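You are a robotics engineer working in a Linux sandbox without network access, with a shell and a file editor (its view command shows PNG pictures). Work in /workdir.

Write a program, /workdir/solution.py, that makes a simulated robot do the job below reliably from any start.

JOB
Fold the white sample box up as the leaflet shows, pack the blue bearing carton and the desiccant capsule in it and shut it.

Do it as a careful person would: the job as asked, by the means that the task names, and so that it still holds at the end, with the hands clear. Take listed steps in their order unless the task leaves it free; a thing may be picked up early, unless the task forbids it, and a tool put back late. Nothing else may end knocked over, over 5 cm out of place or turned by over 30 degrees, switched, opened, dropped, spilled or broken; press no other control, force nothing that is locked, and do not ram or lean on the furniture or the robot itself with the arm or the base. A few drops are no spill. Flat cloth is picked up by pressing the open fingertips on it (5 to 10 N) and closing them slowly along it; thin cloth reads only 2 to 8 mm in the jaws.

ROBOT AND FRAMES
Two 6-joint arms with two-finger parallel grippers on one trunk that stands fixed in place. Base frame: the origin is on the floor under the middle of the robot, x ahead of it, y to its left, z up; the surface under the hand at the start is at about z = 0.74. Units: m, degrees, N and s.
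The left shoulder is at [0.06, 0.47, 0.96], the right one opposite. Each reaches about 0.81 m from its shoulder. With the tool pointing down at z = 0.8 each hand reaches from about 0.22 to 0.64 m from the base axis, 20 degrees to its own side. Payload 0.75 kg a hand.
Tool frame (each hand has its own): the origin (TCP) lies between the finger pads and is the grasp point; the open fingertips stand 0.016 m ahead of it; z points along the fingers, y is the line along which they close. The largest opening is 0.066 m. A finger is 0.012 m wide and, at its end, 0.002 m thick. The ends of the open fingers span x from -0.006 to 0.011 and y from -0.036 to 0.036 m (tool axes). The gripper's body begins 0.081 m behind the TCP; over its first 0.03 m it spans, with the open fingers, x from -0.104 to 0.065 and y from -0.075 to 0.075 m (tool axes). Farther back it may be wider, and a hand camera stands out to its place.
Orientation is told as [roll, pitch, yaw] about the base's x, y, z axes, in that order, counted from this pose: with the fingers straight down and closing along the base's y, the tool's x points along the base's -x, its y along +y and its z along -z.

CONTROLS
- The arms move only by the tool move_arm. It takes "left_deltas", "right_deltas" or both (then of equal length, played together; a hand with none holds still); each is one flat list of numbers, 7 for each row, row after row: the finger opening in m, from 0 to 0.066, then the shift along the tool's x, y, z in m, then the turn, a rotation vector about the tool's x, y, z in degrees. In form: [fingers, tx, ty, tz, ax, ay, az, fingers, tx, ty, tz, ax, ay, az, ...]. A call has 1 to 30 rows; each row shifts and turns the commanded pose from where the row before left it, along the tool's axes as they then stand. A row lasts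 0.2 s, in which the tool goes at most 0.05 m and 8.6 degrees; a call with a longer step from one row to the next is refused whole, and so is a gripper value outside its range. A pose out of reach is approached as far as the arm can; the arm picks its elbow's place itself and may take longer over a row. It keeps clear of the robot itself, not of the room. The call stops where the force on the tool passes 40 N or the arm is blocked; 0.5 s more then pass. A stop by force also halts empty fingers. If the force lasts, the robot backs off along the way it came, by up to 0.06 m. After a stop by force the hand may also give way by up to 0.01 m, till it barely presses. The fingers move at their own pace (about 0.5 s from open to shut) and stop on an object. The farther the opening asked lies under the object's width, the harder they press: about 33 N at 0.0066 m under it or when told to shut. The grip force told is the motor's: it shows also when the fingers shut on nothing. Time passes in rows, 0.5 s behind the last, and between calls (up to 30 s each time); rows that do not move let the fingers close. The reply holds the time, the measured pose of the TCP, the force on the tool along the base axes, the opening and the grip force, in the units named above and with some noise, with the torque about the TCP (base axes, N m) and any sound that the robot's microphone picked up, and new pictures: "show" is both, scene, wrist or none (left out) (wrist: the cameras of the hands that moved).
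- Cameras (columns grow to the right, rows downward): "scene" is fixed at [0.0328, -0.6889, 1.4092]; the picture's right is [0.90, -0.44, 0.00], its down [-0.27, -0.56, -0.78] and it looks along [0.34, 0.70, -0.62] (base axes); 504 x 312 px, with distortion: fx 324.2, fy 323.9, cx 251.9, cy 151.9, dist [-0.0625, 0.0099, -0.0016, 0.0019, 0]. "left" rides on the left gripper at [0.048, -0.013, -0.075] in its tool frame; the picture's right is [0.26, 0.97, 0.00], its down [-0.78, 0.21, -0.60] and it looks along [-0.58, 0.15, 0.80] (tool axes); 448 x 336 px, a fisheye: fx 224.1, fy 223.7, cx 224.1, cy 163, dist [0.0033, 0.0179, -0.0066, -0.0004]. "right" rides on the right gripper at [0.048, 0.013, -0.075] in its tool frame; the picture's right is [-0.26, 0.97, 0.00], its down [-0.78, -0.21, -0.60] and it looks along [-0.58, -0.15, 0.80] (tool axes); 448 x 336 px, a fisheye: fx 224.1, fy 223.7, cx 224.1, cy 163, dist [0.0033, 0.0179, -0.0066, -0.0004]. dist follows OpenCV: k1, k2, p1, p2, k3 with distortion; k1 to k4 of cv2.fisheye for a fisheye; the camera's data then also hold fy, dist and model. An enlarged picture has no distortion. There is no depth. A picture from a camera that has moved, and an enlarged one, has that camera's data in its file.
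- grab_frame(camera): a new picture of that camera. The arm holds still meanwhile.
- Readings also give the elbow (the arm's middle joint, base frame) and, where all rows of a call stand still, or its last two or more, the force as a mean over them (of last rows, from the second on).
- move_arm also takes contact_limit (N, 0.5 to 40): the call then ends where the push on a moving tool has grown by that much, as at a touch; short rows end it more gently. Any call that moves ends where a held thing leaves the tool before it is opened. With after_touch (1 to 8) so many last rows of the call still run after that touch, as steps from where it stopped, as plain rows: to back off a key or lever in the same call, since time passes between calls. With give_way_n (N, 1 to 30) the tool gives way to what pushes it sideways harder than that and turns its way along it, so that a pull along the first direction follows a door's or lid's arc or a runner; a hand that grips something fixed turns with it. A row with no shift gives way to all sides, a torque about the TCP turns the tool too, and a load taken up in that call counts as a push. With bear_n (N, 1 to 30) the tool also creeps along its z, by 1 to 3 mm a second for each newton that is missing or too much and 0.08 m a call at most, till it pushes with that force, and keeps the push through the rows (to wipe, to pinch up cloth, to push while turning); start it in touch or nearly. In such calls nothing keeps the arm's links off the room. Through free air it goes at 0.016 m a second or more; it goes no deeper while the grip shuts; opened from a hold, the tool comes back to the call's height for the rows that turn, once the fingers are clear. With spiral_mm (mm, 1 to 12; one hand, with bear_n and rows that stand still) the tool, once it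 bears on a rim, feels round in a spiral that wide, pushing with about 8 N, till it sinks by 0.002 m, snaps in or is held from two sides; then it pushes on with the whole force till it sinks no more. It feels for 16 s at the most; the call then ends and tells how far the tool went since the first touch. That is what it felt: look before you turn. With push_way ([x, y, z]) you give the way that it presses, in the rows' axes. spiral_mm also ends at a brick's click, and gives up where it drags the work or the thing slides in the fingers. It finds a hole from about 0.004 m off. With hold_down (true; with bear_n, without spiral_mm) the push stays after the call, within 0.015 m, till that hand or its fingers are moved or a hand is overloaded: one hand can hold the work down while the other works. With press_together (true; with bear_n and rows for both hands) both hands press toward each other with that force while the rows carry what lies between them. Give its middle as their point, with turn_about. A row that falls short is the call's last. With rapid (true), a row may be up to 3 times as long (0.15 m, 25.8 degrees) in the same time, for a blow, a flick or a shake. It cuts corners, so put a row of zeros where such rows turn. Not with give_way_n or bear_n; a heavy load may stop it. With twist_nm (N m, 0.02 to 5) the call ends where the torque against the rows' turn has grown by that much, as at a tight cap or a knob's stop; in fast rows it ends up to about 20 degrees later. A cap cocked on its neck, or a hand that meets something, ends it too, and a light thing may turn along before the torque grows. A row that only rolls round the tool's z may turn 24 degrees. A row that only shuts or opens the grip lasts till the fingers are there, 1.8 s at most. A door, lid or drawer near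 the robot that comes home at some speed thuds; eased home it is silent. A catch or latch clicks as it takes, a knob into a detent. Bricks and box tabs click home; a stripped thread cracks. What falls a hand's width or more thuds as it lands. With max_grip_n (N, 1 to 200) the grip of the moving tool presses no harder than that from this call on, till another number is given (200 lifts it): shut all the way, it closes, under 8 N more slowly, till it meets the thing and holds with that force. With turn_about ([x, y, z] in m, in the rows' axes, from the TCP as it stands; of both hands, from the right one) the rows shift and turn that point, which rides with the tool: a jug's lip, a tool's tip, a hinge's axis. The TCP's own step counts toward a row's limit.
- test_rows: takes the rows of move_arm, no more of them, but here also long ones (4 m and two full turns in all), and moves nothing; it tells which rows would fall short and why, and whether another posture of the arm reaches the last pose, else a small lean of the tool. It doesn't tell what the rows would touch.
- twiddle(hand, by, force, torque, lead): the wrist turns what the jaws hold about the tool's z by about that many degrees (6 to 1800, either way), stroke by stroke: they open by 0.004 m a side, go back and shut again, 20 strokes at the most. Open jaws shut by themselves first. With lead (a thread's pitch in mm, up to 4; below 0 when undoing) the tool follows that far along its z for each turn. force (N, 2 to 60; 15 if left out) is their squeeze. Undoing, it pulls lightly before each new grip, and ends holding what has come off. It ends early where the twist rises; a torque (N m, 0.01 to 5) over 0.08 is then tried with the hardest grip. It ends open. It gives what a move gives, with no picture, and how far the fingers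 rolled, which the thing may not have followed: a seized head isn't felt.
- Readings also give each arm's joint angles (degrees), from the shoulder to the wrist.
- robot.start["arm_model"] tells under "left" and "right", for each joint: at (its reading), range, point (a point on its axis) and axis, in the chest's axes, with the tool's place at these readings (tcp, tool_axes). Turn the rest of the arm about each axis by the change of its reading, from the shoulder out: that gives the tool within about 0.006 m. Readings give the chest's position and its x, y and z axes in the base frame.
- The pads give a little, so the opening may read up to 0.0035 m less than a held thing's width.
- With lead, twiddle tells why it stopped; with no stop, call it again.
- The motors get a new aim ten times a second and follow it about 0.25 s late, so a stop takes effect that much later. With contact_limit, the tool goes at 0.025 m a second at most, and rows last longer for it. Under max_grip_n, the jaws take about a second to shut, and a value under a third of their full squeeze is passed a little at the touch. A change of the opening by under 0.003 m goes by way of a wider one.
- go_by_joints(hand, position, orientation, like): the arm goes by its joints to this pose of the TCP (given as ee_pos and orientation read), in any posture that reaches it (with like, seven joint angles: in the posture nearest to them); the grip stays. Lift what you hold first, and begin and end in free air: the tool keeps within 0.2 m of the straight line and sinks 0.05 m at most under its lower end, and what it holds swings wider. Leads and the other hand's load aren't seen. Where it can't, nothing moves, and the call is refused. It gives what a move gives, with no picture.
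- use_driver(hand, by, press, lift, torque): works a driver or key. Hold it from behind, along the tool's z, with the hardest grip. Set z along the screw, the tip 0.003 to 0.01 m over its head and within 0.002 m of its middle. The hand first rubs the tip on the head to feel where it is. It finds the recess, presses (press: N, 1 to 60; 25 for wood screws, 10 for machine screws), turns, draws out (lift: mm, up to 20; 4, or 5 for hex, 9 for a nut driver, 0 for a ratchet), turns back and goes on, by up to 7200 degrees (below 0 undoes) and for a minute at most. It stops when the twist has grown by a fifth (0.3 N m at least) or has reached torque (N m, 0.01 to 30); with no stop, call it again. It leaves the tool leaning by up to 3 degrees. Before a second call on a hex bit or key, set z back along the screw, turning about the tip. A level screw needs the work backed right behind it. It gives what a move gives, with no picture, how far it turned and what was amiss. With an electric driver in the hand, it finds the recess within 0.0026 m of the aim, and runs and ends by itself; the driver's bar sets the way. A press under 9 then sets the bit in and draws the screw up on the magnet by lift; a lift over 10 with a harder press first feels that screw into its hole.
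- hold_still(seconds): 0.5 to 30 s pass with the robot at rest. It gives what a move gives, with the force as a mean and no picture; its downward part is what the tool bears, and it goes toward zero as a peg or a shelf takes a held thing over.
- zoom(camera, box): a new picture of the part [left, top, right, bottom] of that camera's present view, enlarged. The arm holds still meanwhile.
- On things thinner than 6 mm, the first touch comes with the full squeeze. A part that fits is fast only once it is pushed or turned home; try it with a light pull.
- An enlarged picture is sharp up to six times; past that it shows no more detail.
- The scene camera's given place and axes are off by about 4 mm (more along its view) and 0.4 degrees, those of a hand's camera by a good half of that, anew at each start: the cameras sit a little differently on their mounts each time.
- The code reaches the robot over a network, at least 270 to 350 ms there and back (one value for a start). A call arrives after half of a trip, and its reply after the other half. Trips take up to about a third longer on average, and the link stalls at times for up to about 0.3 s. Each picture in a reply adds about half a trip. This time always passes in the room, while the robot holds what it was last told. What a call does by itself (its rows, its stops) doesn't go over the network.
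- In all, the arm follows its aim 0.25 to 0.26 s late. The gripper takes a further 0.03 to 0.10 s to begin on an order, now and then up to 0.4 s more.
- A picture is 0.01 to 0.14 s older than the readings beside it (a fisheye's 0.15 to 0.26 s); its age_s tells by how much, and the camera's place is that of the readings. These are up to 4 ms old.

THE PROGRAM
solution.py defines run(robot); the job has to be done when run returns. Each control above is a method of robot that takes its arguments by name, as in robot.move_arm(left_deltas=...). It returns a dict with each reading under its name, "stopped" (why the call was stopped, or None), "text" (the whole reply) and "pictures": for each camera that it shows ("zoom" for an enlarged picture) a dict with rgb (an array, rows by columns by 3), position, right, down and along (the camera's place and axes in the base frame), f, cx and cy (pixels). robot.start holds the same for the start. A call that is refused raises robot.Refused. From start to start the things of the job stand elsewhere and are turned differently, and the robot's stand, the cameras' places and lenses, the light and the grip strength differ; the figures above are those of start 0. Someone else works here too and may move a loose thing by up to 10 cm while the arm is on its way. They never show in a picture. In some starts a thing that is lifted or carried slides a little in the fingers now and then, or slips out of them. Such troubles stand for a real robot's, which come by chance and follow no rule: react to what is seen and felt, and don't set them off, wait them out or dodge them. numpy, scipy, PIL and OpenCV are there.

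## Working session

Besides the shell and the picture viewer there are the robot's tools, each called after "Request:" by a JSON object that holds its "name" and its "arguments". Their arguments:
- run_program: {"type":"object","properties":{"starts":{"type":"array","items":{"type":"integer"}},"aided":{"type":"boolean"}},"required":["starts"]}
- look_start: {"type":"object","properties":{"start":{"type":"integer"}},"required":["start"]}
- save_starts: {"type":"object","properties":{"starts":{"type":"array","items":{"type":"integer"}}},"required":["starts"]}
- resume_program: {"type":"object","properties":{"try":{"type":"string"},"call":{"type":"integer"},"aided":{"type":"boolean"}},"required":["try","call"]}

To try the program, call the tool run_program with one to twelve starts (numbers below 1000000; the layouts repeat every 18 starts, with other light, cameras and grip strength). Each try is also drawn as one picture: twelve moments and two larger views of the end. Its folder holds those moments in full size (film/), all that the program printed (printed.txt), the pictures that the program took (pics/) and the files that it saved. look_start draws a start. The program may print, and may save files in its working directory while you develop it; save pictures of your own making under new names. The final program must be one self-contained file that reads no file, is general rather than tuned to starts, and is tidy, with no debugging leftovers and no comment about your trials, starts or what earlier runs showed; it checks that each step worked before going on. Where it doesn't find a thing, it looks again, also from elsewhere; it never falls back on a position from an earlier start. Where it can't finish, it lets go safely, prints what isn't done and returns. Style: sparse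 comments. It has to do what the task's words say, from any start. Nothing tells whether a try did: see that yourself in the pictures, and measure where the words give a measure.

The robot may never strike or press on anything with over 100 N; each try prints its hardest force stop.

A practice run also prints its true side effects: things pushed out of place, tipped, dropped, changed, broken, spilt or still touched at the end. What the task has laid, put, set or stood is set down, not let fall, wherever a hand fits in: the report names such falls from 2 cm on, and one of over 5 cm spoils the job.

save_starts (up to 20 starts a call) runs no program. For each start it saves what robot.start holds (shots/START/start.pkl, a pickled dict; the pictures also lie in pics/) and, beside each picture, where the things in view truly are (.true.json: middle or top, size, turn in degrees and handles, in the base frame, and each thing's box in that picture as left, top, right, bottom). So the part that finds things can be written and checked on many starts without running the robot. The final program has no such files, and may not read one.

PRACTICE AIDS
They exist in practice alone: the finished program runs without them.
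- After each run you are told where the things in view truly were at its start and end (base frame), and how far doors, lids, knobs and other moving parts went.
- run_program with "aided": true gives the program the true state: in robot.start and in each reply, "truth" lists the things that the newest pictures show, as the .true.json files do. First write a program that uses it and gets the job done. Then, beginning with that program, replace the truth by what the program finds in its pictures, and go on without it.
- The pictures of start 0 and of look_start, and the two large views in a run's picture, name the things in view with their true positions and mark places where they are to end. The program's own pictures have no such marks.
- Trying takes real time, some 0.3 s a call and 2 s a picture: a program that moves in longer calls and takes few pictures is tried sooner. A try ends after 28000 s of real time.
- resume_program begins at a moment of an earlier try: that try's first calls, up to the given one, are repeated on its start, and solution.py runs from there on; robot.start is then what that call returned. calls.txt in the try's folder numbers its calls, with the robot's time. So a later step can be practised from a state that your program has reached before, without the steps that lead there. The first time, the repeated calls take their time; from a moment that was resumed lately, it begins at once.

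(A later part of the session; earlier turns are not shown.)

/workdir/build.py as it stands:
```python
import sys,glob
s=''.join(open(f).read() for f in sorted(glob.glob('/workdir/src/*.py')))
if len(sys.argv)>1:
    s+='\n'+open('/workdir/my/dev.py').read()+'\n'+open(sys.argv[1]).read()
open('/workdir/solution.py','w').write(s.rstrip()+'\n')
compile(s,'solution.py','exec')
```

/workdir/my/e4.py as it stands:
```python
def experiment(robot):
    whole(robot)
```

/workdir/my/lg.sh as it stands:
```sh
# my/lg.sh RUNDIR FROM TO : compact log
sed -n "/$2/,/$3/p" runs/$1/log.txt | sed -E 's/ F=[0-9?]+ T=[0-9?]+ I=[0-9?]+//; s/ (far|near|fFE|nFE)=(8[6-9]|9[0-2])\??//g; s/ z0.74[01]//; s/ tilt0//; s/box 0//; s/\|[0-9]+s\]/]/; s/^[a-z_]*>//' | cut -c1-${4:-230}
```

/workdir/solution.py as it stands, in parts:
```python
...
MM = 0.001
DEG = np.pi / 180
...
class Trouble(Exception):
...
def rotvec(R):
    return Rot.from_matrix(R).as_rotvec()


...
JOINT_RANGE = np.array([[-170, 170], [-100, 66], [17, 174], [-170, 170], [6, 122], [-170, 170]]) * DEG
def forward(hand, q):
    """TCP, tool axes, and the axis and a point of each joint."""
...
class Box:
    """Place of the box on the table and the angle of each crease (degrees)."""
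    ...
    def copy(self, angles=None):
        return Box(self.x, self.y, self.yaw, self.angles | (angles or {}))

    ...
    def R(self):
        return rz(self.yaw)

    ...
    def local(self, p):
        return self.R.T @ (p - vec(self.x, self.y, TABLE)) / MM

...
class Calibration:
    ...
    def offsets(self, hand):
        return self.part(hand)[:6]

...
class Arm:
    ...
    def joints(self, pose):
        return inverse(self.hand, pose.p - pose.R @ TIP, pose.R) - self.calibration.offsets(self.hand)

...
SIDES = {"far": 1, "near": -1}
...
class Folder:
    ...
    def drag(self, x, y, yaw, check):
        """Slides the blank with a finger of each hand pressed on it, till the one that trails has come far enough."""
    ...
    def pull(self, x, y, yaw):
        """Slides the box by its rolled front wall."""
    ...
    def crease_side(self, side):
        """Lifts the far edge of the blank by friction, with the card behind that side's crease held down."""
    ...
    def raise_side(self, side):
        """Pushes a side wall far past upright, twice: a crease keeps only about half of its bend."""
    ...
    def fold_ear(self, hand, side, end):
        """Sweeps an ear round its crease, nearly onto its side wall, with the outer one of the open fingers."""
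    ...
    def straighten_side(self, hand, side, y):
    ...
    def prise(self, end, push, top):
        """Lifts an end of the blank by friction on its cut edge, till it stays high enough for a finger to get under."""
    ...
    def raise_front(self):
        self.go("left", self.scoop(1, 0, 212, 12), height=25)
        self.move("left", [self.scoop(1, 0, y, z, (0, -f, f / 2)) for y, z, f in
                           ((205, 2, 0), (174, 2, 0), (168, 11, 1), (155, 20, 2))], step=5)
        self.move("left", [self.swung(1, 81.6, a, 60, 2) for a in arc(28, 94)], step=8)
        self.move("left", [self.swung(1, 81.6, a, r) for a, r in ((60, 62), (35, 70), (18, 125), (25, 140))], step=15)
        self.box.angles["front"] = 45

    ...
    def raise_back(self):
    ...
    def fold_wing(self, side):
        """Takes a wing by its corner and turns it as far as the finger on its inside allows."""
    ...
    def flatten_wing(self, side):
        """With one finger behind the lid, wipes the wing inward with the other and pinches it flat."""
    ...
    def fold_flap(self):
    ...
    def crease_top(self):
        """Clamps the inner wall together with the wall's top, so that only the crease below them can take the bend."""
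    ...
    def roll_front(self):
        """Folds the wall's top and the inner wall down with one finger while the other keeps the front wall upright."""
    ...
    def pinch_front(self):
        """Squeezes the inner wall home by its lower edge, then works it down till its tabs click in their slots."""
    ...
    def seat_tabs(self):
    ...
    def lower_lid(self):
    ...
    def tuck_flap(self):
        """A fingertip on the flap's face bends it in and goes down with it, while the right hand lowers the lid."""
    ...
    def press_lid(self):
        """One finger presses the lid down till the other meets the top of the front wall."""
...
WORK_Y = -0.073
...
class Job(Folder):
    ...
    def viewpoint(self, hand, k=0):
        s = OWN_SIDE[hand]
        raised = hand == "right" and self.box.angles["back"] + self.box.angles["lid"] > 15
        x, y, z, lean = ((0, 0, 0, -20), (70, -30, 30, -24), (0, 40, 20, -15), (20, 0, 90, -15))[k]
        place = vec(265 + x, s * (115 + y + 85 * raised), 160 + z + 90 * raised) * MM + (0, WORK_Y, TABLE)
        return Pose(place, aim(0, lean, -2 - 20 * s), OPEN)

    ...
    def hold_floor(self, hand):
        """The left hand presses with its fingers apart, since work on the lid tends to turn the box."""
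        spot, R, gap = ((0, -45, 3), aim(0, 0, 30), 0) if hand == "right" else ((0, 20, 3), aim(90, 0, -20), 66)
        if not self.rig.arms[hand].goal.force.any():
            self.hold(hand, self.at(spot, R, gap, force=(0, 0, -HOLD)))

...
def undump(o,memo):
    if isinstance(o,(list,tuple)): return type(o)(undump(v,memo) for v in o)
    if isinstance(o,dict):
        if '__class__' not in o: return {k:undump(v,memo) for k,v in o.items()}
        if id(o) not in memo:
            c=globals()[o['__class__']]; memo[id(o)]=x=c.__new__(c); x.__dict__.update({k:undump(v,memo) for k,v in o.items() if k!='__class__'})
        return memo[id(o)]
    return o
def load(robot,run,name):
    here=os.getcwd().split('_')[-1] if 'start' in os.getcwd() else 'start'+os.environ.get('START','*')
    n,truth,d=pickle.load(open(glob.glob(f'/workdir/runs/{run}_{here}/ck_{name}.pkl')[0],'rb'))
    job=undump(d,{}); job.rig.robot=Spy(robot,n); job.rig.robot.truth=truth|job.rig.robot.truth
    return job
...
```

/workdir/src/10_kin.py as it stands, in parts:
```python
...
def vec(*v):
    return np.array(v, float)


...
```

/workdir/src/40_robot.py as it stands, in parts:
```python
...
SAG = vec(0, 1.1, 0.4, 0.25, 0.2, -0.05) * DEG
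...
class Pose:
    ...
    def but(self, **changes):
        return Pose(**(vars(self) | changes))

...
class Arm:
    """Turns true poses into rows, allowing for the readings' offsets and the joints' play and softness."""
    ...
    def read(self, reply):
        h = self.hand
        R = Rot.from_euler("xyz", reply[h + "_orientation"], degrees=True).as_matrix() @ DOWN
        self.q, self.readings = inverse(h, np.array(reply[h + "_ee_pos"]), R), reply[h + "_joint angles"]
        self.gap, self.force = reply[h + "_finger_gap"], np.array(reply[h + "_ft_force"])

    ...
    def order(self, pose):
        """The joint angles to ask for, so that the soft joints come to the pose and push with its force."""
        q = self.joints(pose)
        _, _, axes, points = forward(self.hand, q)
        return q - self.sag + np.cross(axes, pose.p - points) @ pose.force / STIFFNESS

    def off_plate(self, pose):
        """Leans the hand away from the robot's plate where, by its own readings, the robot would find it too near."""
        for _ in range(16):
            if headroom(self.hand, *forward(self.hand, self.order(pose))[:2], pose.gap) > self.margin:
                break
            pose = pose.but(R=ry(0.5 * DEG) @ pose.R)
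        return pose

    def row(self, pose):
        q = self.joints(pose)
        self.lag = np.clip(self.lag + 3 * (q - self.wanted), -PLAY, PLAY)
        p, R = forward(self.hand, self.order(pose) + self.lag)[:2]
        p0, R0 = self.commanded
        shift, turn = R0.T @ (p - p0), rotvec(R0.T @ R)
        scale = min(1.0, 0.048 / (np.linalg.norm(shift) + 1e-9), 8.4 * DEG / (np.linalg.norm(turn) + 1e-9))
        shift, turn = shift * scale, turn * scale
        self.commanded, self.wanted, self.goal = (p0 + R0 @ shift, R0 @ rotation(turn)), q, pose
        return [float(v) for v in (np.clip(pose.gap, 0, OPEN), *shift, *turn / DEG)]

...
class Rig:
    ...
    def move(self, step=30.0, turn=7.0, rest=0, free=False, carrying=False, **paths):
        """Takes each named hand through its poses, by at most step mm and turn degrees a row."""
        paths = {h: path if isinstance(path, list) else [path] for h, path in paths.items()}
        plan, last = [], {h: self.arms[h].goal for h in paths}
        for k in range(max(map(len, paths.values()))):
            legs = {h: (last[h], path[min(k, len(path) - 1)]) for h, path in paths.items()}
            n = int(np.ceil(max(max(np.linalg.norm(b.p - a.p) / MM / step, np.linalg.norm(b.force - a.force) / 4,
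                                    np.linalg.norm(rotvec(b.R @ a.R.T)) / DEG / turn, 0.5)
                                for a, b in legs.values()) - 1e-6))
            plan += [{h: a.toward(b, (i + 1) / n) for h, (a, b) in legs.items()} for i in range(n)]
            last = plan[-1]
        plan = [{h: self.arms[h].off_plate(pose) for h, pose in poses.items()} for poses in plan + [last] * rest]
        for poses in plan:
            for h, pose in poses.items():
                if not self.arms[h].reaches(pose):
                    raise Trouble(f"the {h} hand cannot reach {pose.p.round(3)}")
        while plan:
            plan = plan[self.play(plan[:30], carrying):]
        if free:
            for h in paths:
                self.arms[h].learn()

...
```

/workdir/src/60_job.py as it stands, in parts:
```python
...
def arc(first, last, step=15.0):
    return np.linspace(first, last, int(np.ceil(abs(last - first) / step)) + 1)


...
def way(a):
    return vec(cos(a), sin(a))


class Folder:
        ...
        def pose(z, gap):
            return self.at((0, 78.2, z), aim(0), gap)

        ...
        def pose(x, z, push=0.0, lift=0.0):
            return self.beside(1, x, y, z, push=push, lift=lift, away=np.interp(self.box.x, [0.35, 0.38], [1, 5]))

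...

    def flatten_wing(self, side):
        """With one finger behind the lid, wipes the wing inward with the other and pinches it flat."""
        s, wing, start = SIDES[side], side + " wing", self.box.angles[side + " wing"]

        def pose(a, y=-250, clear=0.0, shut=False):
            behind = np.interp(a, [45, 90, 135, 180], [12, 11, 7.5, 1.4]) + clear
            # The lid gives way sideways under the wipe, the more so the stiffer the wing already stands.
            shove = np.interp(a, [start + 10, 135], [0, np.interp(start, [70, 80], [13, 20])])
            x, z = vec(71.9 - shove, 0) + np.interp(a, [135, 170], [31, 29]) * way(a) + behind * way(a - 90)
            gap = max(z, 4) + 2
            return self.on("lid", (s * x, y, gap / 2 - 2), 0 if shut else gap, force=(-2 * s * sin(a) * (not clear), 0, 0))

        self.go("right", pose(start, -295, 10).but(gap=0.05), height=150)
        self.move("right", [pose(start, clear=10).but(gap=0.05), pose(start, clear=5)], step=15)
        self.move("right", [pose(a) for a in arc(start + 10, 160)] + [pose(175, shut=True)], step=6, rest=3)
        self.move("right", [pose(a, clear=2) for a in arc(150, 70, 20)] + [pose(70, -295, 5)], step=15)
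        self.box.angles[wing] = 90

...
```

```bash
cd /workdir; grep -n -A18 "def flatten_wing" my/src_100/60_job.py; ls runs/106_start2023; for r in 106_start2023 107_start2028 107_start2027 106_start2021 106_start2028; do echo $r; grep "flatten_wing" runs/$r/log.txt | grep -v "^flatten_wing>go" | sed -E 's/ F=[0-9?]+ T=[0-9?]+ I=[0-9?]+//; s/ (far|near|fFE|nFE|fBE|nBE)=(8[0-9]|9[0-2])\??//g; s/ z0.74[01]//; s/ tilt0//; s/box 0//; s/\|[0-9]+s\]/]/; s/[a-z_]*>//; s/flatten_wing//; s/\|l [^|]*//' | cut -c1-220; done
```

```text
260:    def flatten_wing(self, side):
261-        """With one finger behind the lid, wipes the wing inward with the other and pinches it flat."""
262-        s, wing = SIDES[side], side + " wing"
263-
264-        def pose(a, y=-250, clear=0.0, shut=False):
265-            behind = np.interp(a, [45, 90, 135, 180], [12, 11, 7.5, 1.4]) + clear
266-            x, z = vec(71.9, 0) + 29 * way(a) + behind * way(a - 90)
267-            gap = max(z, 4) + 2
268-            return self.on("lid", (s * x, y, gap / 2 - 2), 0 if shut else gap, force=(-2 * s * sin(a) * (not clear), 0, 0))
269-
270-        start = self.box.angles[wing]
271-        self.go("right", pose(start, -295, 10).but(gap=0.05), height=150)
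272-        self.move("right", [pose(start, clear=10).but(gap=0.05), pose(start, clear=5)], step=15)
273-        self.move("right", [pose(a) for a in arc(start + 10, 160)] + [pose(175, shut=True)], step=6, rest=3)
274-        self.move("right", [pose(a, clear=2) for a in arc(150, 70, 20)] + [pose(70, -295, 5)], step=15)
275-        self.box.angles[wing] = 90
276-
277-    def fold_flap(self):
278-        def held(a, gap=0, out=0):
calls.txt
ck_back ears.pkl
ck_back.pkl
ck_clear.pkl
ck_front ears.pkl
ck_front.pkl
ck_lid.pkl
ck_packed.pkl
ck_place.pkl
ck_rolled.pkl
ck_shut.pkl
ck_sides.pkl
ck_survey.pkl
film
film.png
log.txt
look_000.pkl
look_001.pkl
look_002.pkl
look_003.pkl
look_004.pkl
look_005.pkl
look_006.pkl
look_007.pkl
look_008.pkl
look_009.pkl
look_010.pkl
look_011.pkl
look_012.pkl
look_013.pkl
look_014.pkl
look_015.pkl
look_016.pkl
look_017.pkl
look_018.pkl
look_019.pkl
look_020.pkl
look_021.pkl
look_022.pkl
look_023.pkl
look_024.pkl
look_025.pkl
look_026.pkl
look_027.pkl
look_028.pkl
look_029.pkl
look_030.pkl
look_031.pkl
look_032.pkl
look_033.pkl
look_034.pkl
look_035.pkl
look_036.pkl
look_037.pkl
look_038.pkl
look_039.pkl
look_040.pkl
look_041.pkl
look_042.pkl
look_043.pkl
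look_044.pkl
look_045.pkl
look_046.pkl
look_047.pkl
look_048.pkl
look_049.pkl
look_050.pkl
look_051.pkl
look_052.pkl
look_053.pkl
look_054.pkl
look_055.pkl
look_056.pkl
pics
printed.txt
solution.py
text.txt
wrench.pkl
106_start2023
 [274] .348 -0.067 1.5 B=29? L=5 Fl=-5 fW=67 |r*[ 98 -217  99] e[ 0 0 -2] g23 F[11 -0 -7] 
 [275] .344 -0.069 -1.7 B=29? L=5 Fl=-5 fW=158 |r*[ 49 -224  98] e[ 6 -2 3] g8 F[ 6 -1 4] 
 [276] .343 -0.069 -1.7 B=29 L=5? Fl=-5 fW=84 |r*[ 97 -253 127] e[-0 1 0] g24 F[-1 1 -7] 
 [292] .352 -0.069 0.0 B=28? L=7 Fl=-5 fW=84 |r*[ 91 -214 104] e[ 1 1 -1] g30 F[11 -0 -7] 
 [293] .344 -0.073 -5.8 B=28? L=11 Fl=-5 fW=101 |r*[ 53 -225 100] e[ 9 -3 5] g0 F[ 7 -3 5] 
 [294] .343 -0.074 -6.3 B=30 L=11? Fl=-5 fW=84 |r*[ 97 -250 128] e[-0 3 1] g24 F[-0 1 -7] 
 [310] .352 -0.066 0.6 B=29? L=8 Fl=-5 fW=84 |r*[ 92 -211 106] e[ 1 1 -1] g30 F[12 -1 -7] 
 [311] .344 -0.070 -4.6 B=29? L=3 Fl=-5 fW=136 |r*[ 51 -225 100] e[ 8 -6 2] g0 F[ 7 -4 6] 
 [312] .344 -0.070 -5.1 B=30 L=3? Fl=-5 fW=84 |r*[ 97 -249 130] e[-1 1 -2] g24 F[-1 1 -8] 
 [328] .351 -0.070 0.0 B=28? L=7 Fl=-5 fW=84 |r*[ 89 -211 105] e[-2 2 -2] g30 F[11 -2 -7] 
 [329] .343 -0.074 -5.7 B=28? Fl=-5 fW=141 |r*[ 51 -226 100] e[ 8 -6 2] g0 F[ 8 -4 3] 
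 [330] .343 -0.074 -5.7 B=30 Fl=-5 fW=84 |r*[ 97 -250 130] e[-0 0 -2] g24 F[ 1 1 -8] 
 [353] .350 -0.066 0.6 B=30? L=4 Fl=-8 fW=84? nW=67 |r*[ -96 -216 102] e[2 1 0] g23 F[-7 -1 4] 
 [354] .352 -0.066 2.3 B=30? L=6 Fl=-8 fW=84? nW=172 |r*[ -45 -220  94] e[-2 2 -1] g6 F[-12  1  4] 
 [355] .348 -0.067 -0.6 B=27 L=6? Fl=-6 fW=84? nW=92 |r*[ -93 -254 128] e[4 0 1] g23 F[-1 2 -8] 
107_start2028
 [337] .360 -0.077 -0.6 B=30? L=10 Fl=-4 fW=69 nW=1? |r*[ 97 -208 110] e[-1 -0 -2] g25 F[12 0 -5] 
 [338] .354 -0.081 -4.6 B=30? L=11 Fl=-4 fW=172 nW=1? |r*[ 35 -219 107] e[ 5 -5 2] g6 F[ 4 -0 2] 
 [339] .361 -0.081 0.0 B=29 L=11? Fl=-4 fW=92 nW=1? |r*[ 98 -242 141] e[0 1 0] g26 F[-0 1 -8] 
 [351] .360 -0.080 -0.6 B=30? L=12 Fl=-4 fW=92? nW=66 |r*[ -99 -205 114] e[0 1 0] g24 F[-7 -2 2] 
 [352] .361 -0.080 0.0 B=30? L=16 Fl=-4 fW=92 nW=172 |r*[ -35 -209 104] e[-5 2 -3] g8 F[-12 -2  4] 
 [353] .361 -0.081 -0.5 B=26 L=16? Fl=-4 fW=92? nW=73 |r*[ -96 -239 146] e[ 2 -0 1] g25 F[-0 1 -7] 
 [358] .361 -0.081 -0.5 B=26? L=12 Fl=-4 fW=92? nW=73 |r*[ -99 -211 107] e[-2 -0 -1] g27 F[-7 -2 5] 
 [359] .361 -0.081 0.0 B=26? L=15 Fl=-4 fW=92 nW=172 |r*[ -32 -218  98] e[-3 -0 -1] g7 F[-10 -0  4] 
 [360] .360 -0.081 -0.6 B=24 L=15? Fl=-4 fW=92? nW=77 |r*[ -97 -248 135] e[ 1 -1 0] g25 F[-1 1 -8] 
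 [368] .360 -0.081 -0.6 B=24? L=11 Fl=-4 fW=92? nW=77 |r*[ -92 -218 101] e[ 3 -1 1] g29 F[-6 -1 4] 
 [369] .375 -0.076 8.0 B=24? L=6 Fl=-4 fW=92? nW=159 |r*[ -28 -225  90] e[-3 -2 -1] g2 F[-12 -0  4] 
 [370] .375 -0.076 7.5 B=26 L=6? Fl=-4 fW=92? nW=97 |r*[ -96 -256 126] e[ 2 -1 1] g26 F[ 0 2 -8] 
107_start2027
 [329] .358 -0.067 0.6 B=29? L=12 Fl=-3 fW=68 |r*[ 98 -209 109] e[-0 -1 -1] g24 F[13 -0 -5] 
 [330] .351 -0.072 -4.6 B=29? L=12 Fl=-3 fW=172 |r*[ 38 -221 106] e[ 7 -7 2] g4 F[ 3 -2 4] 
 [331] .351 -0.072 -4.6 B=29 L=12? Fl=-3 fW=92 |r*[ 98 -242 140] e[ 0 0 -1] g26 F[ 0 -1 -8] 
 [354] .358 -0.068 1.1 B=29? L=9 Fl=-7 fW=92? nW=66 |r*[ -99 -215 105] e[ 1 -1 0] g23 F[-8 -1 4] 
 [355] .360 -0.067 2.3 B=29? L=12 Fl=-6 fW=92 nW=172 |r*[ -34 -216  99] e[-3 2 0] g7 F[-12  0  4] 
 [356] .336 -0.093 z0.760 -8.1 tilt12 B=29? L=1 fW=92 nW=123 |r*[-101 -236 136] e[-3 13 3] g35 F[ 6 25 -25] 
106_start2021
 [362] .357 -0.073 -0.5 B=31 L=9 Fl=-5 fW=69 |r*[ 97 -208 108] e[-1 1 -3] g23 F[11 1 -7] 
 [363] .352 -0.077 -4.0 B=32 L=9 Fl=-5 fW=172 |r*[ 47 -218 104] e[ 4 -4 -0] g4 F[10 0 -1] 
 [364] .352 -0.077 -4.0 B=31 L=12 Fl=-5 fW=92 |r*[ 98 -244 137] e[ 1 -0 -2] g24 F[ 1 1 -8] 
 [376] .352 -0.077 -3.5 B=31 L=9 Fl=-6 fW=92? nW=66 |r*[ -98 -210 111] e[ 1 -0 2] g22 F[-6 -2 3] 
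 [377] .356 -0.076 -1.1 B=23 L=20 Fl=-6 fW=92? nW=166 |r*[ -48 -213 102] e[-5 2 -1] g7 F[-12 -4  6] 
 [378] .356 -0.076 -1.1 B=28 L=13 Fl=-6 fW=92? nW=88 |r*[ -96 -241 141] e[1 2 2] g25 F[ 1 2 -9] 
106_start2028
 [345] .360 -0.073 -1.7 B=31? L=12 Fl=-5 fW=68 |r*[ 99 -205 114] e[ 1 -1 -1] g23 F[11 1 -5] 
 [346] .356 -0.076 -4.6 B=31? L=11 Fl=-5 fW=172 |r*[ 51 -214 112] e[ 8 -4 2] g4 F[ 8 -1 0] 
 [347] .356 -0.076 -4.6 B=32 L=11? Fl=-5 fW=93 |r*[ 97 -236 146] e[ 0 1 -1] g24 F[ 0 1 -8] 
 [359] .357 -0.076 -4.5 B=30? L=9 Fl=-8 fW=93? nW=67 |r*[ -97 -208 108] e[ 2 4 -0] g22 F[-6 -2 5] 
 [360] .360 -0.075 -2.3 B=30? L=13 Fl=-8 fW=93? nW=172 |r*[ -46 -214 101] e[-3 2 -1] g6 F[-12 -2  6] 
 [361] .360 -0.075 -2.3 B=30 L=13? Fl=-8 fW=93? nW=92 |r*[ -96 -245 138] e[1 2 1] g23 F[-0 2 -8] 
```

```bash
cd /workdir; python3 - <<'E'
import re
p='src/60_job.py'; s=open(p).read()
old=s[s.index("            # The lid gives way sideways"):s.index("            gap = max(z, 4) + 2")]
new='''            # The lid gives way sideways under the wipe, the more so the stiffer the wing already stands.
            shove = np.interp(a, [start + 10, 135], [0, np.interp(start, [70, 80], [7, 15])]) * (not clear)
            x, z = vec(71.9 - shove, 0) + 29 * way(a) + behind * way(a - 90)
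'''
s=s.replace(old,new).replace('[pose(a, clear=2) for a in arc(150, 70, 20)] + [pose(70, -295, 5)], step=15)','[pose(a, clear=2) for a in arc(165, 70, 20)] + [pose(70, -295, 5)], step=12)')
open(p,'w').write(s)
E
grep -n -A18 "def flatten_wing" src/60_job.py; sed -n '/CHECKPOINT sides/,$p' runs/107_start2016/log.txt | cut -c1-230 | head -40; grep -n "class Calibration" -A60 src/30_cam.py
```

```text
259:    def flatten_wing(self, side):
260-        """With one finger behind the lid, wipes the wing inward with the other and pinches it flat."""
261-        s, wing, start = SIDES[side], side + " wing", self.box.angles[side + " wing"]
262-
263-        def pose(a, y=-250, clear=0.0, shut=False):
264-            behind = np.interp(a, [45, 90, 135, 180], [12, 11, 7.5, 1.4]) + clear
265-            # The lid gives way sideways under the wipe, the more so the stiffer the wing already stands.
266-            shove = np.interp(a, [start + 10, 135], [0, np.interp(start, [70, 80], [7, 15])]) * (not clear)
267-            x, z = vec(71.9 - shove, 0) + 29 * way(a) + behind * way(a - 90)
268-            gap = max(z, 4) + 2
269-            return self.on("lid", (s * x, y, gap / 2 - 2), 0 if shut else gap, force=(-2 * s * sin(a) * (not clear), 0, 0))
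270-
271-        self.go("right", pose(start, -295, 10).but(gap=0.05), height=150)
272-        self.move("right", [pose(start, clear=10).but(gap=0.05), pose(start, clear=5)], step=15)
273-        self.move("right", [pose(a) for a in arc(start + 10, 160)] + [pose(175, shut=True)], step=6, rest=3)
274-        self.move("right", [pose(a, clear=2) for a in arc(165, 70, 20)] + [pose(70, -295, 5)], step=12)
275-        self.box.angles[wing] = 90
276-
277-    def fold_flap(self):
CHECKPOINT sides call 186
slide>release [187|421s] box 0.377 -0.074 z0.742 0.0 tilt0 far=85 fFE=-32 fBE=-32 near=86 nFE=-38 nBE=-38 nW=1 |l*[20 25 17] e[ 1 3 -6] g0 F[ 10 -11 -9] |r [-109 -118 161] e[ 1 -1 1] g66 F[-1 -1 3] 
drag>go [188|426s] box 0.377 -0.074 z0.742 0.0 tilt0 far=85 fFE=-32 fBE=-32 near=86 nFE=-38 nBE=-38 nW=1 |l*[ 1 139 17] e[ 1 -1 -1] g0 F[ 2 -0 4] |r [-109 -119 160] e[ 1 -1 0] g66 F[-1 -0 2] 
drag>go [189|429s] box 0.377 -0.074 z0.742 0.0 tilt0 far=85 fFE=-32 fBE=-32 near=86 nFE=-38 nBE=-38 nW=1? |l [ 1 139 16] e[ 1 -1 -2] g0 F[ 0 -0 4] |r*[  0 -104  17] e[ 0 1 -1] g0 F[2 2 5] 
^err -0 -0 0  q0.52
slide>drag [193|433s] box 0.377 -0.075 z0.741 0.0 tilt0 far=85 fFE=-32 fBE=-32 near=86 nFE=-38 nBE=-38 nW=1? |l*[ -1 140  4] e[-1 -0 1] g0 F[-3 3 19] |r*[  0 -105  3] e[ 0 -0 0] g0 F[-3 -2 17] 
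slide>drag [194|436s] box 0.355 -0.075 z0.741 0.0 tilt0 far=85? fFE=-32 fBE=-32 near=86 nFE=-38 nBE=-38 nW=1 |l*[-25 141  5] e[7 4 2] g0 F[10 -9 3] |r*[ -25 -109  4] e[ 5 -2 1] g0 F[11 6 2] 
slide>drag [195|437s] box 0.347 -0.075 z0.741 0.0 tilt0 far=85? fFE=-32 fBE=-32 near=86 nFE=-38 nBE=-38 nW=1 |l*[-33 141  5] e[7 4 2] g0 F[ 8 -7 3] |r*[ -33 -111  4] e[ 4 -3 1] g0 F[9 6 2] 
slide>drag [196|439s] box 0.346 -0.074 z0.742 0.0 tilt0 far=85 fFE=-32 fBE=-32 near=86 nFE=-38 nBE=-38 nW=1? |l*[-33 141 31] e[ 0 -0 -2] g0 F[-0 0 -7] |r*[ -31 -110  33] e[3 1 0] g0 F[ 1 2 -7] 
look>go [197|444s] box 0.346 -0.074 z0.742 0.0 tilt0 far=85 fFE=-32? fBE=-32 near=86 nFE=-38 nBE=-38 nW=1 |l*[-79 115 160] e[ 1 -0 0] g66 F[-8 10 -1] |r [ -0 -107  34] e[3 1 1] g0 F[ 2 3 -6] 
look>go [198|447s] box 0.346 -0.074 z0.742 0.0 tilt0 far=85 fFE=-32 fBE=-32 near=86 nFE=-38 nBE=-38 nW=1 |l [-79 115 161] e[ 1 -0 1] g66 F[-7 8 -1] |r*[ -79 -116 160] e[ 1 -1 0] g66 F[ 7 7 -3] 
^err -1 -0 0 L:-4 q0.50
^after slide the box into place
hold>go [202|453s] box 0.346 -0.074 z0.742 0.0 tilt0 far=85 fFE=-32 fBE=-32 near=86 nFE=-38 nBE=-38 nW=1 |l [-78 113 161] e[ 2 -1 1] g66 F[-5 5 1] |r*[ 0 -46 16] e[ 0 -1 -2] g0 F[-1 -0 4] 
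hold_floor>hold [203|455s] box 0.347 -0.073 z0.741 0.0 tilt0 far=85 fFE=-32 fBE=-32 near=86 nFE=-38 nBE=-38 nW=1 |l [-78 113 161] e[ 2 -1 1] g66 F[-4 5 1] |r*[ 0 -44  3] e[0 1 0] g0 F[-4 -3 22] 
fold_ear>go [204|460s] box 0.347 -0.073 z0.741 0.0 tilt0 far=85 fFE=-32 fBE=-32 near=86 nFE=-38 nBE=-38 nW=1? |l*[ 91 107 28] e[ 0 1 -4] g40 F[-3 4 5] |r [ 0 -44  3] e[0 1 0] g0 F[-1 -2 23] 
ears_in>fold_ear [205|466s] box 0.347 -0.073 z0.741 0.0 tilt0 far=81 fFE=160 fBE=-32 near=86 nFE=-38 nBE=-38 nW=1? |l*[45 44 29] e[3 1 1] g40 F[-11 13  3] |r [ 1 -44  3] e[1 1 0] g0 F[-2 -2 22] 
ears_in>fold_ear [206|469s] box 0.347 -0.073 z0.741 0.0 tilt0 far=81 fFE=83 fBE=-32 near=86 nFE=-38 nBE=-38 nW=1? |l*[ 31 105 84] e[ 1 0 -2] g40 F[-0 -1 -7] |r [ 1 -44  3] e[1 1 0] g0 F[-2 -3 23] 
look>go [207|474s] box 0.347 -0.073 z0.741 0.0 tilt0 far=81 fFE=83 fBE=-32 near=86 nFE=-38 nBE=-38 nW=1 |l*[-79 115 159] e[ 1 1 -1] g66 F[ 10 -12 -4] |r [ 1 -44  3] e[1 1 0] g0 F[-1 -2 21] 
^err -0 -1 0  q0.46
^after fold the far front ear
back_off>let_go [210|478s] box 0.347 -0.073 z0.741 0.0 tilt0 far=81 fFE=83 fBE=-32 near=86 nFE=-38 nBE=-38 nW=1 |l*[-66 132 234] e[-1 0 1] g66 F[ 1 -1 -8] |r [ -1 -44  3] e[1 1 0] g0 F[-2 -2 21] 
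back_off>let_go [211|482s] box 0.347 -0.073 z0.741 0.0 tilt0 far=81 fFE=83 fBE=-32 near=86 nFE=-38 nBE=-38 nW=1 |l [-66 132 235] e[-1 0 2] g66 F[ 1 -2 -6] |r*[ -0 -65 77] e[ 0 1 -0] g0 F[-1 0 -9] 
look>go [212|484s] box 0.347 -0.073 z0.741 0.0 tilt0 far=81 fFE=83 fBE=-32 near=86 nFE=-38 nBE=-38 nW=1 |l*[-82 115 162] e[-1 1 2] g66 F[ 1 -1 4] |r [ -0 -65 78] e[1 2 1] g0 F[ 1 1 -7] 
look>go [213|486s] box 0.347 -0.073 z0.741 0.0 tilt0 far=81 fFE=83 fBE=-32 near=86 nFE=-38 nBE=-38 nW=1 |l [-83 115 161] e[-2 1 1] g66 F[-0 1 4] |r*[ -82 -115 161] e[-1 1 1] g66 F[ 8 6 -3] 
^err -1 1 0  q0.43
^after fold the near front ear
hold>go [217|493s] box 0.347 -0.073 z0.741 0.0 tilt0 far=81 fFE=83 fBE=-32 near=86 nFE=-38 nBE=-38 nW=1 |l [-83 114 160] e[-2 1 -0] g66 F[-1 0 2] |r*[ 0 -46 15] e[ 0 -1 -3] g0 F[-3 -3 4] 
hold_floor>hold [218|495s] box 0.348 -0.072 z0.741 0.0 tilt0 far=81 fFE=83 fBE=-32 near=86 nFE=-38 nBE=-38 nW=1 |l [-83 114 159] e[-2 1 -1] g66 F[-2 0 2] |r*[ 1 -43  4] e[1 2 1] g0 F[-2 0 19] 
back_off>let_go [219|497s] box 0.348 -0.072 z0.741 0.0 tilt0 far=81 fFE=83 fBE=-32 near=86 nFE=-38 nBE=-38 nW=1 |l*[-68 130 233] e[-0 -0 -1] g66 F[ 1 -1 -7] |r [ 1 -43  4] e[1 2 1] g0 F[-1 1 19] 
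back_off>let_go [220|501s] box 0.348 -0.071 z0.742 0.0 tilt0 far=81 fFE=83 fBE=-32 near=86 nFE=-38 nBE=-38 nW=1 |l [-67 129 235] e[ 0 -1 1] g66 F[ 2 -3 -6] |r*[ 2 -65 77] e[ 1 1 -1] g0 F[-1 -1 -9] 
look>go [221|503s] box 0.348 -0.071 z0.742 0.0 tilt0 far=81 fFE=83 fBE=-32 near=86 nFE=-38 nBE=-38 nW=1 |l*[-80 111 161] e[ 1 -2 1] g66 F[ 1 -1 5] |r [ 2 -65 77] e[1 1 0] g0 F[ 1 1 -7] 
look>go [222|506s] box 0.348 -0.071 z0.742 0.0 tilt0 far=81 fFE=83 fBE=-32 near=86 nFE=-38 nBE=-38 nW=1 |l [-80 111 160] e[ 1 -2 -0] g66 F[0 1 4] |r*[ -80 -117 161] e[0 1 1] g66 F[ 8 8 -4] 
^err -0 -0 0  q0.43
^after fold the near front ear
hold>go [226|512s] box 0.348 -0.071 z0.742 0.0 tilt0 far=81 fFE=83 fBE=-32 near=86 nFE=-38 nBE=-38 nW=1 |l [-82 110 159] e[ 0 -1 -1] g66 F[-1 1 2] |r*[ 1 -46 18] e[ 1 -1 0] g0 F[2 1 5] 
hold_floor>hold [227|514s] box 0.349 -0.071 z0.741 0.0 tilt0 far=81 fFE=83 fBE=-32 near=86 nFE=-38 nBE=-38 nW=1 |l [-82 111 158] e[ 0 -1 -2] g66 F[-0 1 3] |r*[ -0 -45  4] e[-0 0 1] g0 F[-6 -5 24] 
back_off>let_go [228|517s] box 0.349 -0.071 z0.741 0.0 tilt0 far=81 fFE=83 fBE=-32 near=86 nFE=-38 nBE=-38 nW=1 |l*[-68 128 231] e[-1 1 -1] g66 F[ 1 -1 -7] |r [ -0 -45  3] e[-0 0 0] g0 F[-6 -7 25] 
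back_off>let_go [229|520s] box 0.349 -0.071 z0.741 0.0 tilt0 far=81 fFE=83 fBE=-32 near=86 nFE=-38 nBE=-38 nW=1 |l [-68 127 233] e[-1 0 0] g66 F[ 1 -2 -5] |r*[ 0 -65 78] e[0 2 0] g0 F[ 1 1 -7] 
look>go [230|522s] box 0.349 -0.071 z0.741 0.0 tilt0 far=81 fFE=83 fBE=-32 near=86 nFE=-38 nBE=-38 nW=1 |l*[-82 112 160] e[-0 0 -0] g66 F[ 1 -1 5] |r [ 1 -65 78] e[1 2 1] g0 F[ 2 2 -7] 
169:class Calibration:
170-    """Offsets of the joints' readings and of the cameras' mounts, fitted to sightings of the flat blank."""
171-
172-    ARM_PRIOR = np.r_[vec(1.5, 1, 1, 3, 2.5, 3) * DEG, [2.5 * MM] * 3, [0.3 * DEG] * 3]
173-    PRIOR = np.r_[ARM_PRIOR, ARM_PRIOR, [7 * MM] * 3, [0.5 * DEG] * 3]
174-    FLOOR = np.diag(np.r_[[0.3 * MM] * 3, [0.04 * DEG] * 3] ** 2)
175-
176-    def __init__(self):
177-        self.x = np.zeros(30)
178-        self.sightings, self.tips = [], []
179-
180-    def part(self, hand, x=None):
181-        x = self.x if x is None else x
182-        return {"left": x[:12], "right": x[12:24], None: x[24:]}[hand]
183-
184-    def offsets(self, hand):
185-        return self.part(hand)[:6]
186-
187-    def camera(self, view, x=None):
188-        c = self.part(view.hand, x)
189-        if view.hand is None:
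190-            return view.told_p + c[:3], rotation(c[3:]) @ view.told_R
191-        p0, R0 = forward(view.hand, view.q)[:2]
192-        p, R = forward(view.hand, view.q + c[:6])[:2]
193-        return p + R @ (R0.T @ (view.told_p - p0) + c[6:9]), R @ rotation(c[9:]) @ R0.T @ view.told_R
194-
195-    def place(self, view):
196-        view.p, view.R = self.camera(view)
197-        return view
198-
199-    def add(self, view, box, info):
200-        """Takes in a camera pose found against the box and corrects the offsets and the box, unless it is at odds."""
201-        weight = np.linalg.cholesky(np.linalg.inv(np.linalg.inv(info + np.eye(6)) * 0.5 ** 2 + self.FLOOR)).T
202-        turn = np.kron(np.eye(2), box.R)
203-        self.sightings.append((view, box.local(view.p) * MM, box.R.T @ view.R, weight @ turn))
204-        tip = locate_fingers(view) if view.hand else None
205-        if tip is not None:
206-            self.tips.append((view, tip))
207-        x = np.r_[self.x, box.x, box.y, box.yaw]
208-        for _ in range(3):
209-            r, J = jacobian(self.misfit, x, [1e-6] * 33)
210-            x = x - np.linalg.lstsq(J, r, rcond=None)[0]
211-        if np.abs(self.misfit(x)[-6:]).max() > 6:
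212-            self.sightings.pop()
213-            return False
214-        self.x, (box.x, box.y, box.yaw) = x[:30], x[30:]
215-        return True
216-
217-    def misfit(self, x):
218-        box, out = Box(*x[30:]), [x[:30] / self.PRIOR]
219-        for view, tip in self.tips:
220-            p, R = self.camera(view, x[:30])
221-            tcp, axes = forward(view.hand, view.q + self.part(view.hand, x[:30])[:6])[:2]
222-            out.append(((tcp + axes @ TIP - p) @ R - tip) / (0.5 * MM))
223-        for view, seen_p, seen_R, weight in self.sightings:
224-            p, R = self.camera(view, x[:30])
225-            turn = cv2.Rodrigues(box.R.T @ R @ seen_R.T)[0][:, 0]
226-            out.append(weight @ np.r_[box.local(p) * MM - seen_p, turn])
227-        return np.concatenate(out)
228-
229-
```

```bash
cd /workdir; python3 build.py my/e4.py; cat > my/t32.py <<'E'
import runpy,pickle,glob,numpy as np,os
G=runpy.run_path('/workdir/solution.py'); G=G['run'].__globals__; globals().update({k:v for k,v in G.items() if not k.startswith('__')})
O=[]
for f in sorted(glob.glob('/workdir/runs/1*/ck_place.pkl')+glob.glob('/workdir/runs/09[3-9]*/ck_place.pkl')):
    n,t,d=pickle.load(open(f,'rb')); job=undump(d,{}); c=job.rig.calibration
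    print(f.split('/')[3],(c.offsets('left')/DEG).round(1),(c.offsets('right')/DEG).round(1)); O+=[c.offsets('left'),c.offsets('right')]
print(np.std(O,0)/DEG)
n,t,d=pickle.load(open('/workdir/runs/107_start2016/ck_sides.pkl','rb')); job=undump(d,{})
job.box=Box(.347,-.073,0,dict(near=86,far=81)|{'near front ear':-38,'far front ear':-32})
def move(hand,path,**k):
    for p in (path if isinstance(path,list) else [path]): print(hand,job.box.local(p.p).round(),(job.rig.arms[hand].joints(p)/DEG).round())
job.move=move; job.go=lambda h,p,height=0:move(h,p)
job.fold_ear('left','near','front')
E
python3 my/t32.py
```

```text
093_start3 [ 0.9  0.1 -0.1 -0.3  0.1 -2.6] [ 0.9  0.7 -1.  -0.9 -2.4 -1. ]
093_start6 [ 1.8 -0.5  1.2 -4.1 -0.7  1. ] [ 1.   0.4 -0.5 -2.6 -0.6  0.3]
094_start0 [ 0.4 -0.2  0.6 -0.5 -0.   7.5] [-1.2 -0.1 -0.2  4.5  0.3 -1.1]
094_start1 [-0.4  0.2  0.3  2.4 -0.5  0.5] [ 1.3  0.6 -0.8 -1.8 -1.6 -4.6]
094_start2 [0.7 0.1 0.3 0.  0.4 0.9] [ 1.2  0.5 -0.7 -1.2 -2.  -0.5]
095_start10 [-1.   0.3  0.2  3.7 -1.6  1.1] [-0.3  0.3 -0.8  1.7 -1.2  1.1]
095_start14 [-0.4 -0.1  0.4  0.9  0.8  3. ] [ 0.3 -0.2  0.3 -0.1  0.9  3.3]
095_start2 [0.7 0.2 0.1 0.1 0.6 0.9] [ 1.2  0.5 -0.7 -1.1 -2.  -0.5]
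099_start10 [-1.   0.3  0.2  3.7 -1.6  1. ] [-0.2  0.4 -0.9  1.7 -1.1  1. ]
099_start533 [-0.4 -0.   0.  -1.6 -1.5 -2.4] [-0.1 -0.2  0.6 -2.1  2.1 -1. ]
099_start534 [ 0.8 -0.1  0.5 -1.2  2.3  0.1] [ 0.3 -0.   0.2  0.3  0.7 -1.3]
100_start508 [-0.2  0.5 -0.4  1.2  1.3  0.6] [ 1.4  0.6 -0.4 -3.9  0.1  0.9]
100_start513 [-0.2  0.1  0.4  0.8  0.4  2.3] [ 0.1  0.4 -0.3 -0.7  1.7  2.4]
100_start537 [ 0.1 -0.2  0.1 -0.5  0.2 -4.1] [-1.3 -0.3  0.6  3.5 -0.7  4.6]
100_start556 [ 0.6 -0.4  0.5 -2.3 -0.9 -1. ] [-2.  -0.9  0.9  4.9  0.5  2.5]
100_start557 [ 0.1 -0.1  0.4 -0.6 -1.6  3.7] [ 1.   0.3 -0.  -2.9 -0.8  0.4]
106_start2021 [ 1.4 -0.3  0.8 -2.7  0.6  0.6] [-0.4 -0.3  0.8  1.1 -0.7  2.6]
106_start2023 [ 1.6 -0.4  0.1 -6.2 -1.6 -1. ] [ 0.1  0.3 -0.1 -2.3  0.5  2.7]
106_start2024 [-0.2 -0.2  1.1  0.5 -0.2  2.2] [-1.5  0.   0.1  4.   2.  -3.8]
106_start2025 [-0.2  0.   0.4  0.7  0.5  2. ] [ 0.1  0.4 -0.5 -0.6  1.8  2.1]
106_start2028 [ 0.7  0.1  0.1 -1.1  2.6 -0.1] [ 0.2 -0.   0.2  0.3  0.7 -1.3]
106_start2029 [ 0.8  0.   0.6 -2.5 -2.4 -2. ] [ 1.   0.5 -0.4 -3.3 -0.7  1.6]
107_start2016 [ 0.5 -0.2  0.4 -0.4 -0.   7.8] [-1.3 -0.  -0.3  4.4  0.4 -1.2]
107_start2023 [ 1.6 -0.4  0.1 -6.2 -1.6 -0.9] [ 0.2  0.3 -0.1 -2.2  0.5  2.8]
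107_start2027 [-0.4 -0.2  0.4 -1.6 -1.7 -1.9] [-0.  -0.2  0.5 -2.1  2.1 -0.8]
107_start2028 [ 0.8  0.1  0.1 -1.1  2.5 -0.1] [ 0.2 -0.   0.2  0.3  0.7 -1.3]
107_start2032 [ 0.6 -0.5  0.6 -2.3 -0.8 -1.1] [-2.  -0.9  0.9  5.   0.4  2.5]
107_start2033 [ 0.   0.1  0.2 -0.7 -1.6  3.6] [ 1.   0.2  0.  -3.  -0.7  0.7]
[0.88  0.345 0.507 2.531 1.295 2.395]
left [-92. 102.  32.] [ -68.   33.   99.    7.   37. -170.]
left [-81. 111.  32.] [ -66.   32.  100.    7.   37. -168.]
left [-73. 115.  32.] [ -65.   32.  100.    6.   37. -167.]
left [-63. 117.  32.] [ -64.   32.   99.    6.   37. -165.]
left [-53. 117.  31.] [ -62.   33.   97.    3.   38. -161.]
left [-43. 115.  31.] [ -61.   35.   95.    1.   40. -158.]
left [-35. 110.  30.] [ -60.   36.   92.   -1.   42. -156.]
left [-28. 103.  30.] [ -59.   38.   88.   -3.   44. -154.]
left [-22.  94.  30.] [ -58.   40.   84.   -4.   47. -153.]
left [-20.  85.  29.] [ -58.   42.   80.   -5.   50. -152.]
left [-19.  75.  29.] [ -58.   44.   77.   -6.   52. -152.]
left [-21.  65.  28.] [ -59.   46.   73.   -7.   54. -152.]
left [-26.  56.  28.] [ -59.   47.   70.   -8.   56. -152.]
left [-32.  49.  28.] [ -60.   48.   69.   -8.   57. -153.]
left [-40.  43.  28.] [ -61.   48.   69.   -8.   57. -154.]
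left [-27.  54.  28.] [ -59.   47.   70.   -8.   56. -152.]
left [-21.  66.  28.] [ -59.   46.   74.   -7.   54. -152.]
left [-19.  80.  29.] [ -58.   43.   78.   -6.   51. -152.]
left [-22.  93.  30.] [ -58.   40.   84.   -4.   47. -153.]
left [-29. 105.  30.] [ -59.   37.   89.   -2.   44. -155.]
left [-29. 105.  85.] [ -59.   32.   87.   -2.   51. -155.]
```

```bash
cd /workdir; python3 - <<'E'
p='src/40_robot.py'; s=open(p).read()
old=s[s.index("    def off_plate(self, pose):"):s.index("    def row(self, pose):")]
new='''    def off_stops(self, pose):
        """Turns the hand a little about its fingertips where a joint of the wrist would be at its end."""
        for _ in range(4):
            q = self.order(pose)
            excess = (q - np.clip(q, JOINT_RANGE[:, 0] + DEG, JOINT_RANGE[:, 1] - DEG)) * (0, 0, 0, 1, 1, 1)
            if not excess.any():
                break
            eased = q - np.clip(1.5 * excess, -3 * DEG, 3 * DEG)
            pose = pose.but(R=forward(self.hand, eased)[1] @ forward(self.hand, q)[1].T @ pose.R)
        return pose

'''+old
s=s.replace(old,new)
s=s.replace("plan = [{h: self.arms[h].off_plate(pose) for h, pose in poses.items()} for poses in plan + [last] * rest]",
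"plan = [{h: self.arms[h].off_plate(self.arms[h].off_stops(pose)) for h, pose in poses.items()}\n                for poses in plan + [last] * rest]")
open(p,'w').write(s)
E
python3 build.py my/e4.py; cat > my/t33.py <<'E'
# reach check of all moves under random offsets and box poses
import runpy,pickle,glob,numpy as np,os,sys,collections,inspect
G=runpy.run_path('/workdir/solution.py'); G=G['run'].__globals__; globals().update({k:v for k,v in G.items() if not k.startswith('__')})
rng=np.random.default_rng(1); n,t,d=pickle.load(open('/workdir/runs/107_start2016/ck_sides.pkl','rb'))
bad=collections.defaultdict(list); turned=collections.defaultdict(float); cur=['']
own=Arm.off_stops
def off(s,p):
    r=own(s,p); turned[cur[0]]=max(turned[cur[0]],np.linalg.norm(rotvec(r.R@p.R.T))/DEG); return r
Arm.off_stops=off
def play(s,plan,carrying):
    for poses in plan:
        for h,p in poses.items():
            a=s.arms[h]; q=a.order(p); m=np.minimum(q-JOINT_RANGE[:,0],JOINT_RANGE[:,1]-q)/DEG
            if m.min()<0.2: raise Trouble(f'order {h} q{m.argmin()+1}')
            if np.abs(a.joints(p)-a.q).max()>60*DEG: raise Trouble(f'jump {h}')
            a.goal=p; a.q=a.joints(p); a.gap=max(p.gap,.005)
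    s.clicks=2
    return len(plan)
Rig.play=play; Arm.learn=lambda s:None
rs=Arm.reaches; lastq=[None]
def reaches(s,p): lastq[0]=s.joints(p); return rs(s,p)
Arm.reaches=reaches
U=rng.uniform
S={'far':85,'near':85}; E={f'{s} {e} ear':-35 for s in('far','near') for e in('front','back')}; RO=S|dict(front=90,top=90,inner=90)
def lid(): return RO|dict(back=U(20,34),lid=U(3,15),flap=-5)
T=[('crease near',U(.343,.372),8,lambda j:j.crease_side('near'),dict),('crease far',None,8,lambda j:j.crease_side('far'),dict),
 ('raise far',.338,6,lambda j:j.raise_side('far'),lambda:dict(far=U(7,80))),('raise near',.372,6,lambda j:j.raise_side('near'),lambda:dict(near=U(7,80)))]
T[0]=('crease near',None)+T[0][2:]
for s in SIDES:
    T+=[(f'{s} front ear',.345,6,lambda j,s=s:(j.hold_floor('right'),j.fold_ear('left',s,'front')),lambda:E|dict(far=U(76,88),near=U(76,88))),
        (f'{s} back ear',.353,6,lambda j,s=s:(j.hold_floor('left'),j.fold_ear('right',s,'back')),lambda:E|RO),
        (f'straighten {s}',.345,6,lambda j,s=s:j.straighten_side('left',s,35),lambda:dict(far=U(70,83),near=U(70,83))),
        (f'wing {s}',.353,6,lambda j,s=s:j.fold_wing(s),lid),(f'flatten {s}',.353,6,lambda j,s=s:j.flatten_wing(s),lambda s=s:lid()|{s+' wing':U(66,85)})]
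T+=[('prise front',.345,6,lambda j:j.prise('front',11,60),dict),('raise front',.345,6,lambda j:j.raise_front(),dict),
 ('crease top',.345,6,lambda j:j.crease_top(),lambda:dict(front=U(35,50),top=U(5,25),inner=U(5,25))),
 ('roll',.345,6,lambda j:(j.roll_front(),j.pinch_front(),j.seat_tabs()),lambda:dict(front=U(25,50),top=50,inner=20)),
 ('pull',.345,20,lambda j:j.pull(.353,WORK_Y,0),lambda:RO),('drag',.36,20,lambda j:j.drag(U(.338,.372),WORK_Y,0,lambda:0),dict),
 ('prise back',.353,6,lambda j:j.prise('back',6,58),dict),('raise back',.353,6,lambda j:j.raise_back(),dict),('flap',.353,6,lambda j:j.fold_flap(),lid),
 ('shut',.353,6,lambda j:(j.lower_lid(),j.tuck_flap(),j.press_lid()),lambda:lid()|dict(flap=52))]
N=int(sys.argv[1]); K=float(sys.argv[2])
for name,x,w,f,ang in T:
    cur[0]=name
    for k in range(N):
        job=undump(d,{}); c=job.rig.calibration; c.x=c.x.copy()
        for o in(0,12): c.x[o:o+6]=rng.normal(size=6)*vec(.9,.35,.5,2.6,1.4,3)*DEG
        job.box=Box((x or U(.343,.372))+U(-1,1)*w*MM*K,WORK_Y+U(-1,1)*.016*K,U(-1,1)*4.5*DEG*K,ang())
        for h,a in job.rig.arms.items(): a.goal=job.viewpoint(h); a.q=a.joints(a.goal); a.sag=SAG.copy()
        try: f(job)
        except Trouble as e:
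            q=lastq[0]; m=np.minimum(q-JOINT_RANGE[:,0],JOINT_RANGE[:,1]-q)/DEG
            b=job.box; bad[name].append(f'{str(e)[:9]} {str(e)[-2:] if "order" in str(e) else f"q{m.argmin()+1}"} ({b.x:.3f},{b.y:.3f},{b.yaw/DEG:.0f})')
    print(name,f'turn {turned[name]:.1f} bad {len(bad[name])}/{N}',bad[name][:4])
E
time python3 my/t33.py 40 1
```

```text
crease near turn 0.0 bad 0/40 []
crease far turn 0.0 bad 0/40 []
raise far turn 0.0 bad 0/40 []
raise near turn 4.6 bad 0/40 []
far front ear turn 0.0 bad 0/40 []
far back ear turn 0.0 bad 0/40 []
straighten far turn 0.0 bad 0/40 []
wing far turn 1.2 bad 0/40 []
flatten far turn 0.0 bad 0/40 []
near front ear turn 5.2 bad 0/40 []
near back ear turn 3.0 bad 0/40 []
straighten near turn 0.1 bad 0/40 []
wing near turn 0.0 bad 0/40 []
flatten near turn 0.0 bad 0/40 []
prise front turn 0.0 bad 0/40 []
raise front turn 0.0 bad 0/40 []
crease top turn 0.0 bad 0/40 []
roll turn 0.0 bad 0/40 []
pull turn 0.0 bad 0/40 []
drag turn 0.0 bad 0/40 []
prise back turn 0.0 bad 0/40 []
raise back turn 0.0 bad 0/40 []
flap turn 0.0 bad 0/40 []
shut turn 0.0 bad 0/40 []
real	0m50.812s
user	0m50.569s
sys	0m0.067s
```

```bash
cd /workdir; time python3 my/t33.py 60 2
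```

```text
crease near turn 0.0 bad 5/60 ['the right q2 (0.380,-0.048,3)', 'the right q2 (0.364,-0.043,2)', 'the right q2 (0.358,-0.043,5)', 'the right q2 (0.355,-0.050,7)']
crease far turn 0.0 bad 7/60 ['the right q2 (0.365,-0.048,3)', 'the right q2 (0.379,-0.061,7)', 'the right q2 (0.361,-0.052,8)', 'the right q2 (0.381,-0.069,7)']
raise far turn 0.0 bad 0/60 []
raise near turn 9.0 bad 0/60 []
far front ear turn 0.0 bad 1/60 ['the left  q2 (0.354,-0.099,-7)']
far back ear turn 0.0 bad 0/60 []
straighten far turn 0.0 bad 8/60 ['the left  q2 (0.351,-0.101,-1)', 'the left  q2 (0.341,-0.088,-5)', 'the left  q2 (0.354,-0.097,-4)', 'the left  q2 (0.355,-0.085,-7)']
wing far turn 5.8 bad 0/60 []
flatten far turn 0.0 bad 0/60 []
near front ear turn 8.9 bad 0/60 []
near back ear turn 3.9 bad 0/60 []
straighten near turn 6.3 bad 0/60 []
wing near turn 0.0 bad 2/60 ['the right q3 (0.345,-0.045,-8)', 'the right q3 (0.344,-0.055,-8)']
flatten near turn 0.0 bad 0/60 []
prise front turn 0.0 bad 0/60 []
raise front turn 0.0 bad 0/60 []
crease top turn 0.0 bad 6/60 ['the left  q2 (0.354,-0.099,-0)', 'the left  q2 (0.352,-0.099,-7)', 'the left  q2 (0.355,-0.099,-8)', 'the left  q3 (0.352,-0.100,8)']
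roll turn 0.0 bad 0/60 []
pull turn 0.0 bad 0/60 []
drag turn 0.0 bad 0/60 []
prise back turn 0.0 bad 0/60 []
raise back turn 0.0 bad 0/60 []
flap turn 0.0 bad 0/60 []
shut turn 0.0 bad 2/60 ['the left  q3 (0.362,-0.104,1)', 'the left  q2 (0.362,-0.100,-5)']
real	1m22.157s
user	1m19.995s
sys	0m0.051s
```

```bash
cd /workdir; grep -l "fell short" runs/10[67]*/printed.txt; grep -h -i -B1 -A1 "out of reach" runs/10[67]*/text.txt | cut -c1-600 | head
```

```text
runs/107_start2032/printed.txt
right_elbow: [0.1426, -0.3644, 1.2351]
right hand out of reach, approached as far as the arm can: row 18 (row 18: the arm would meet the robot's body; short by 0.005 m and 0.0 degrees)
right joints allow a turn about the tool's z of: [90.0, -200.0]
```

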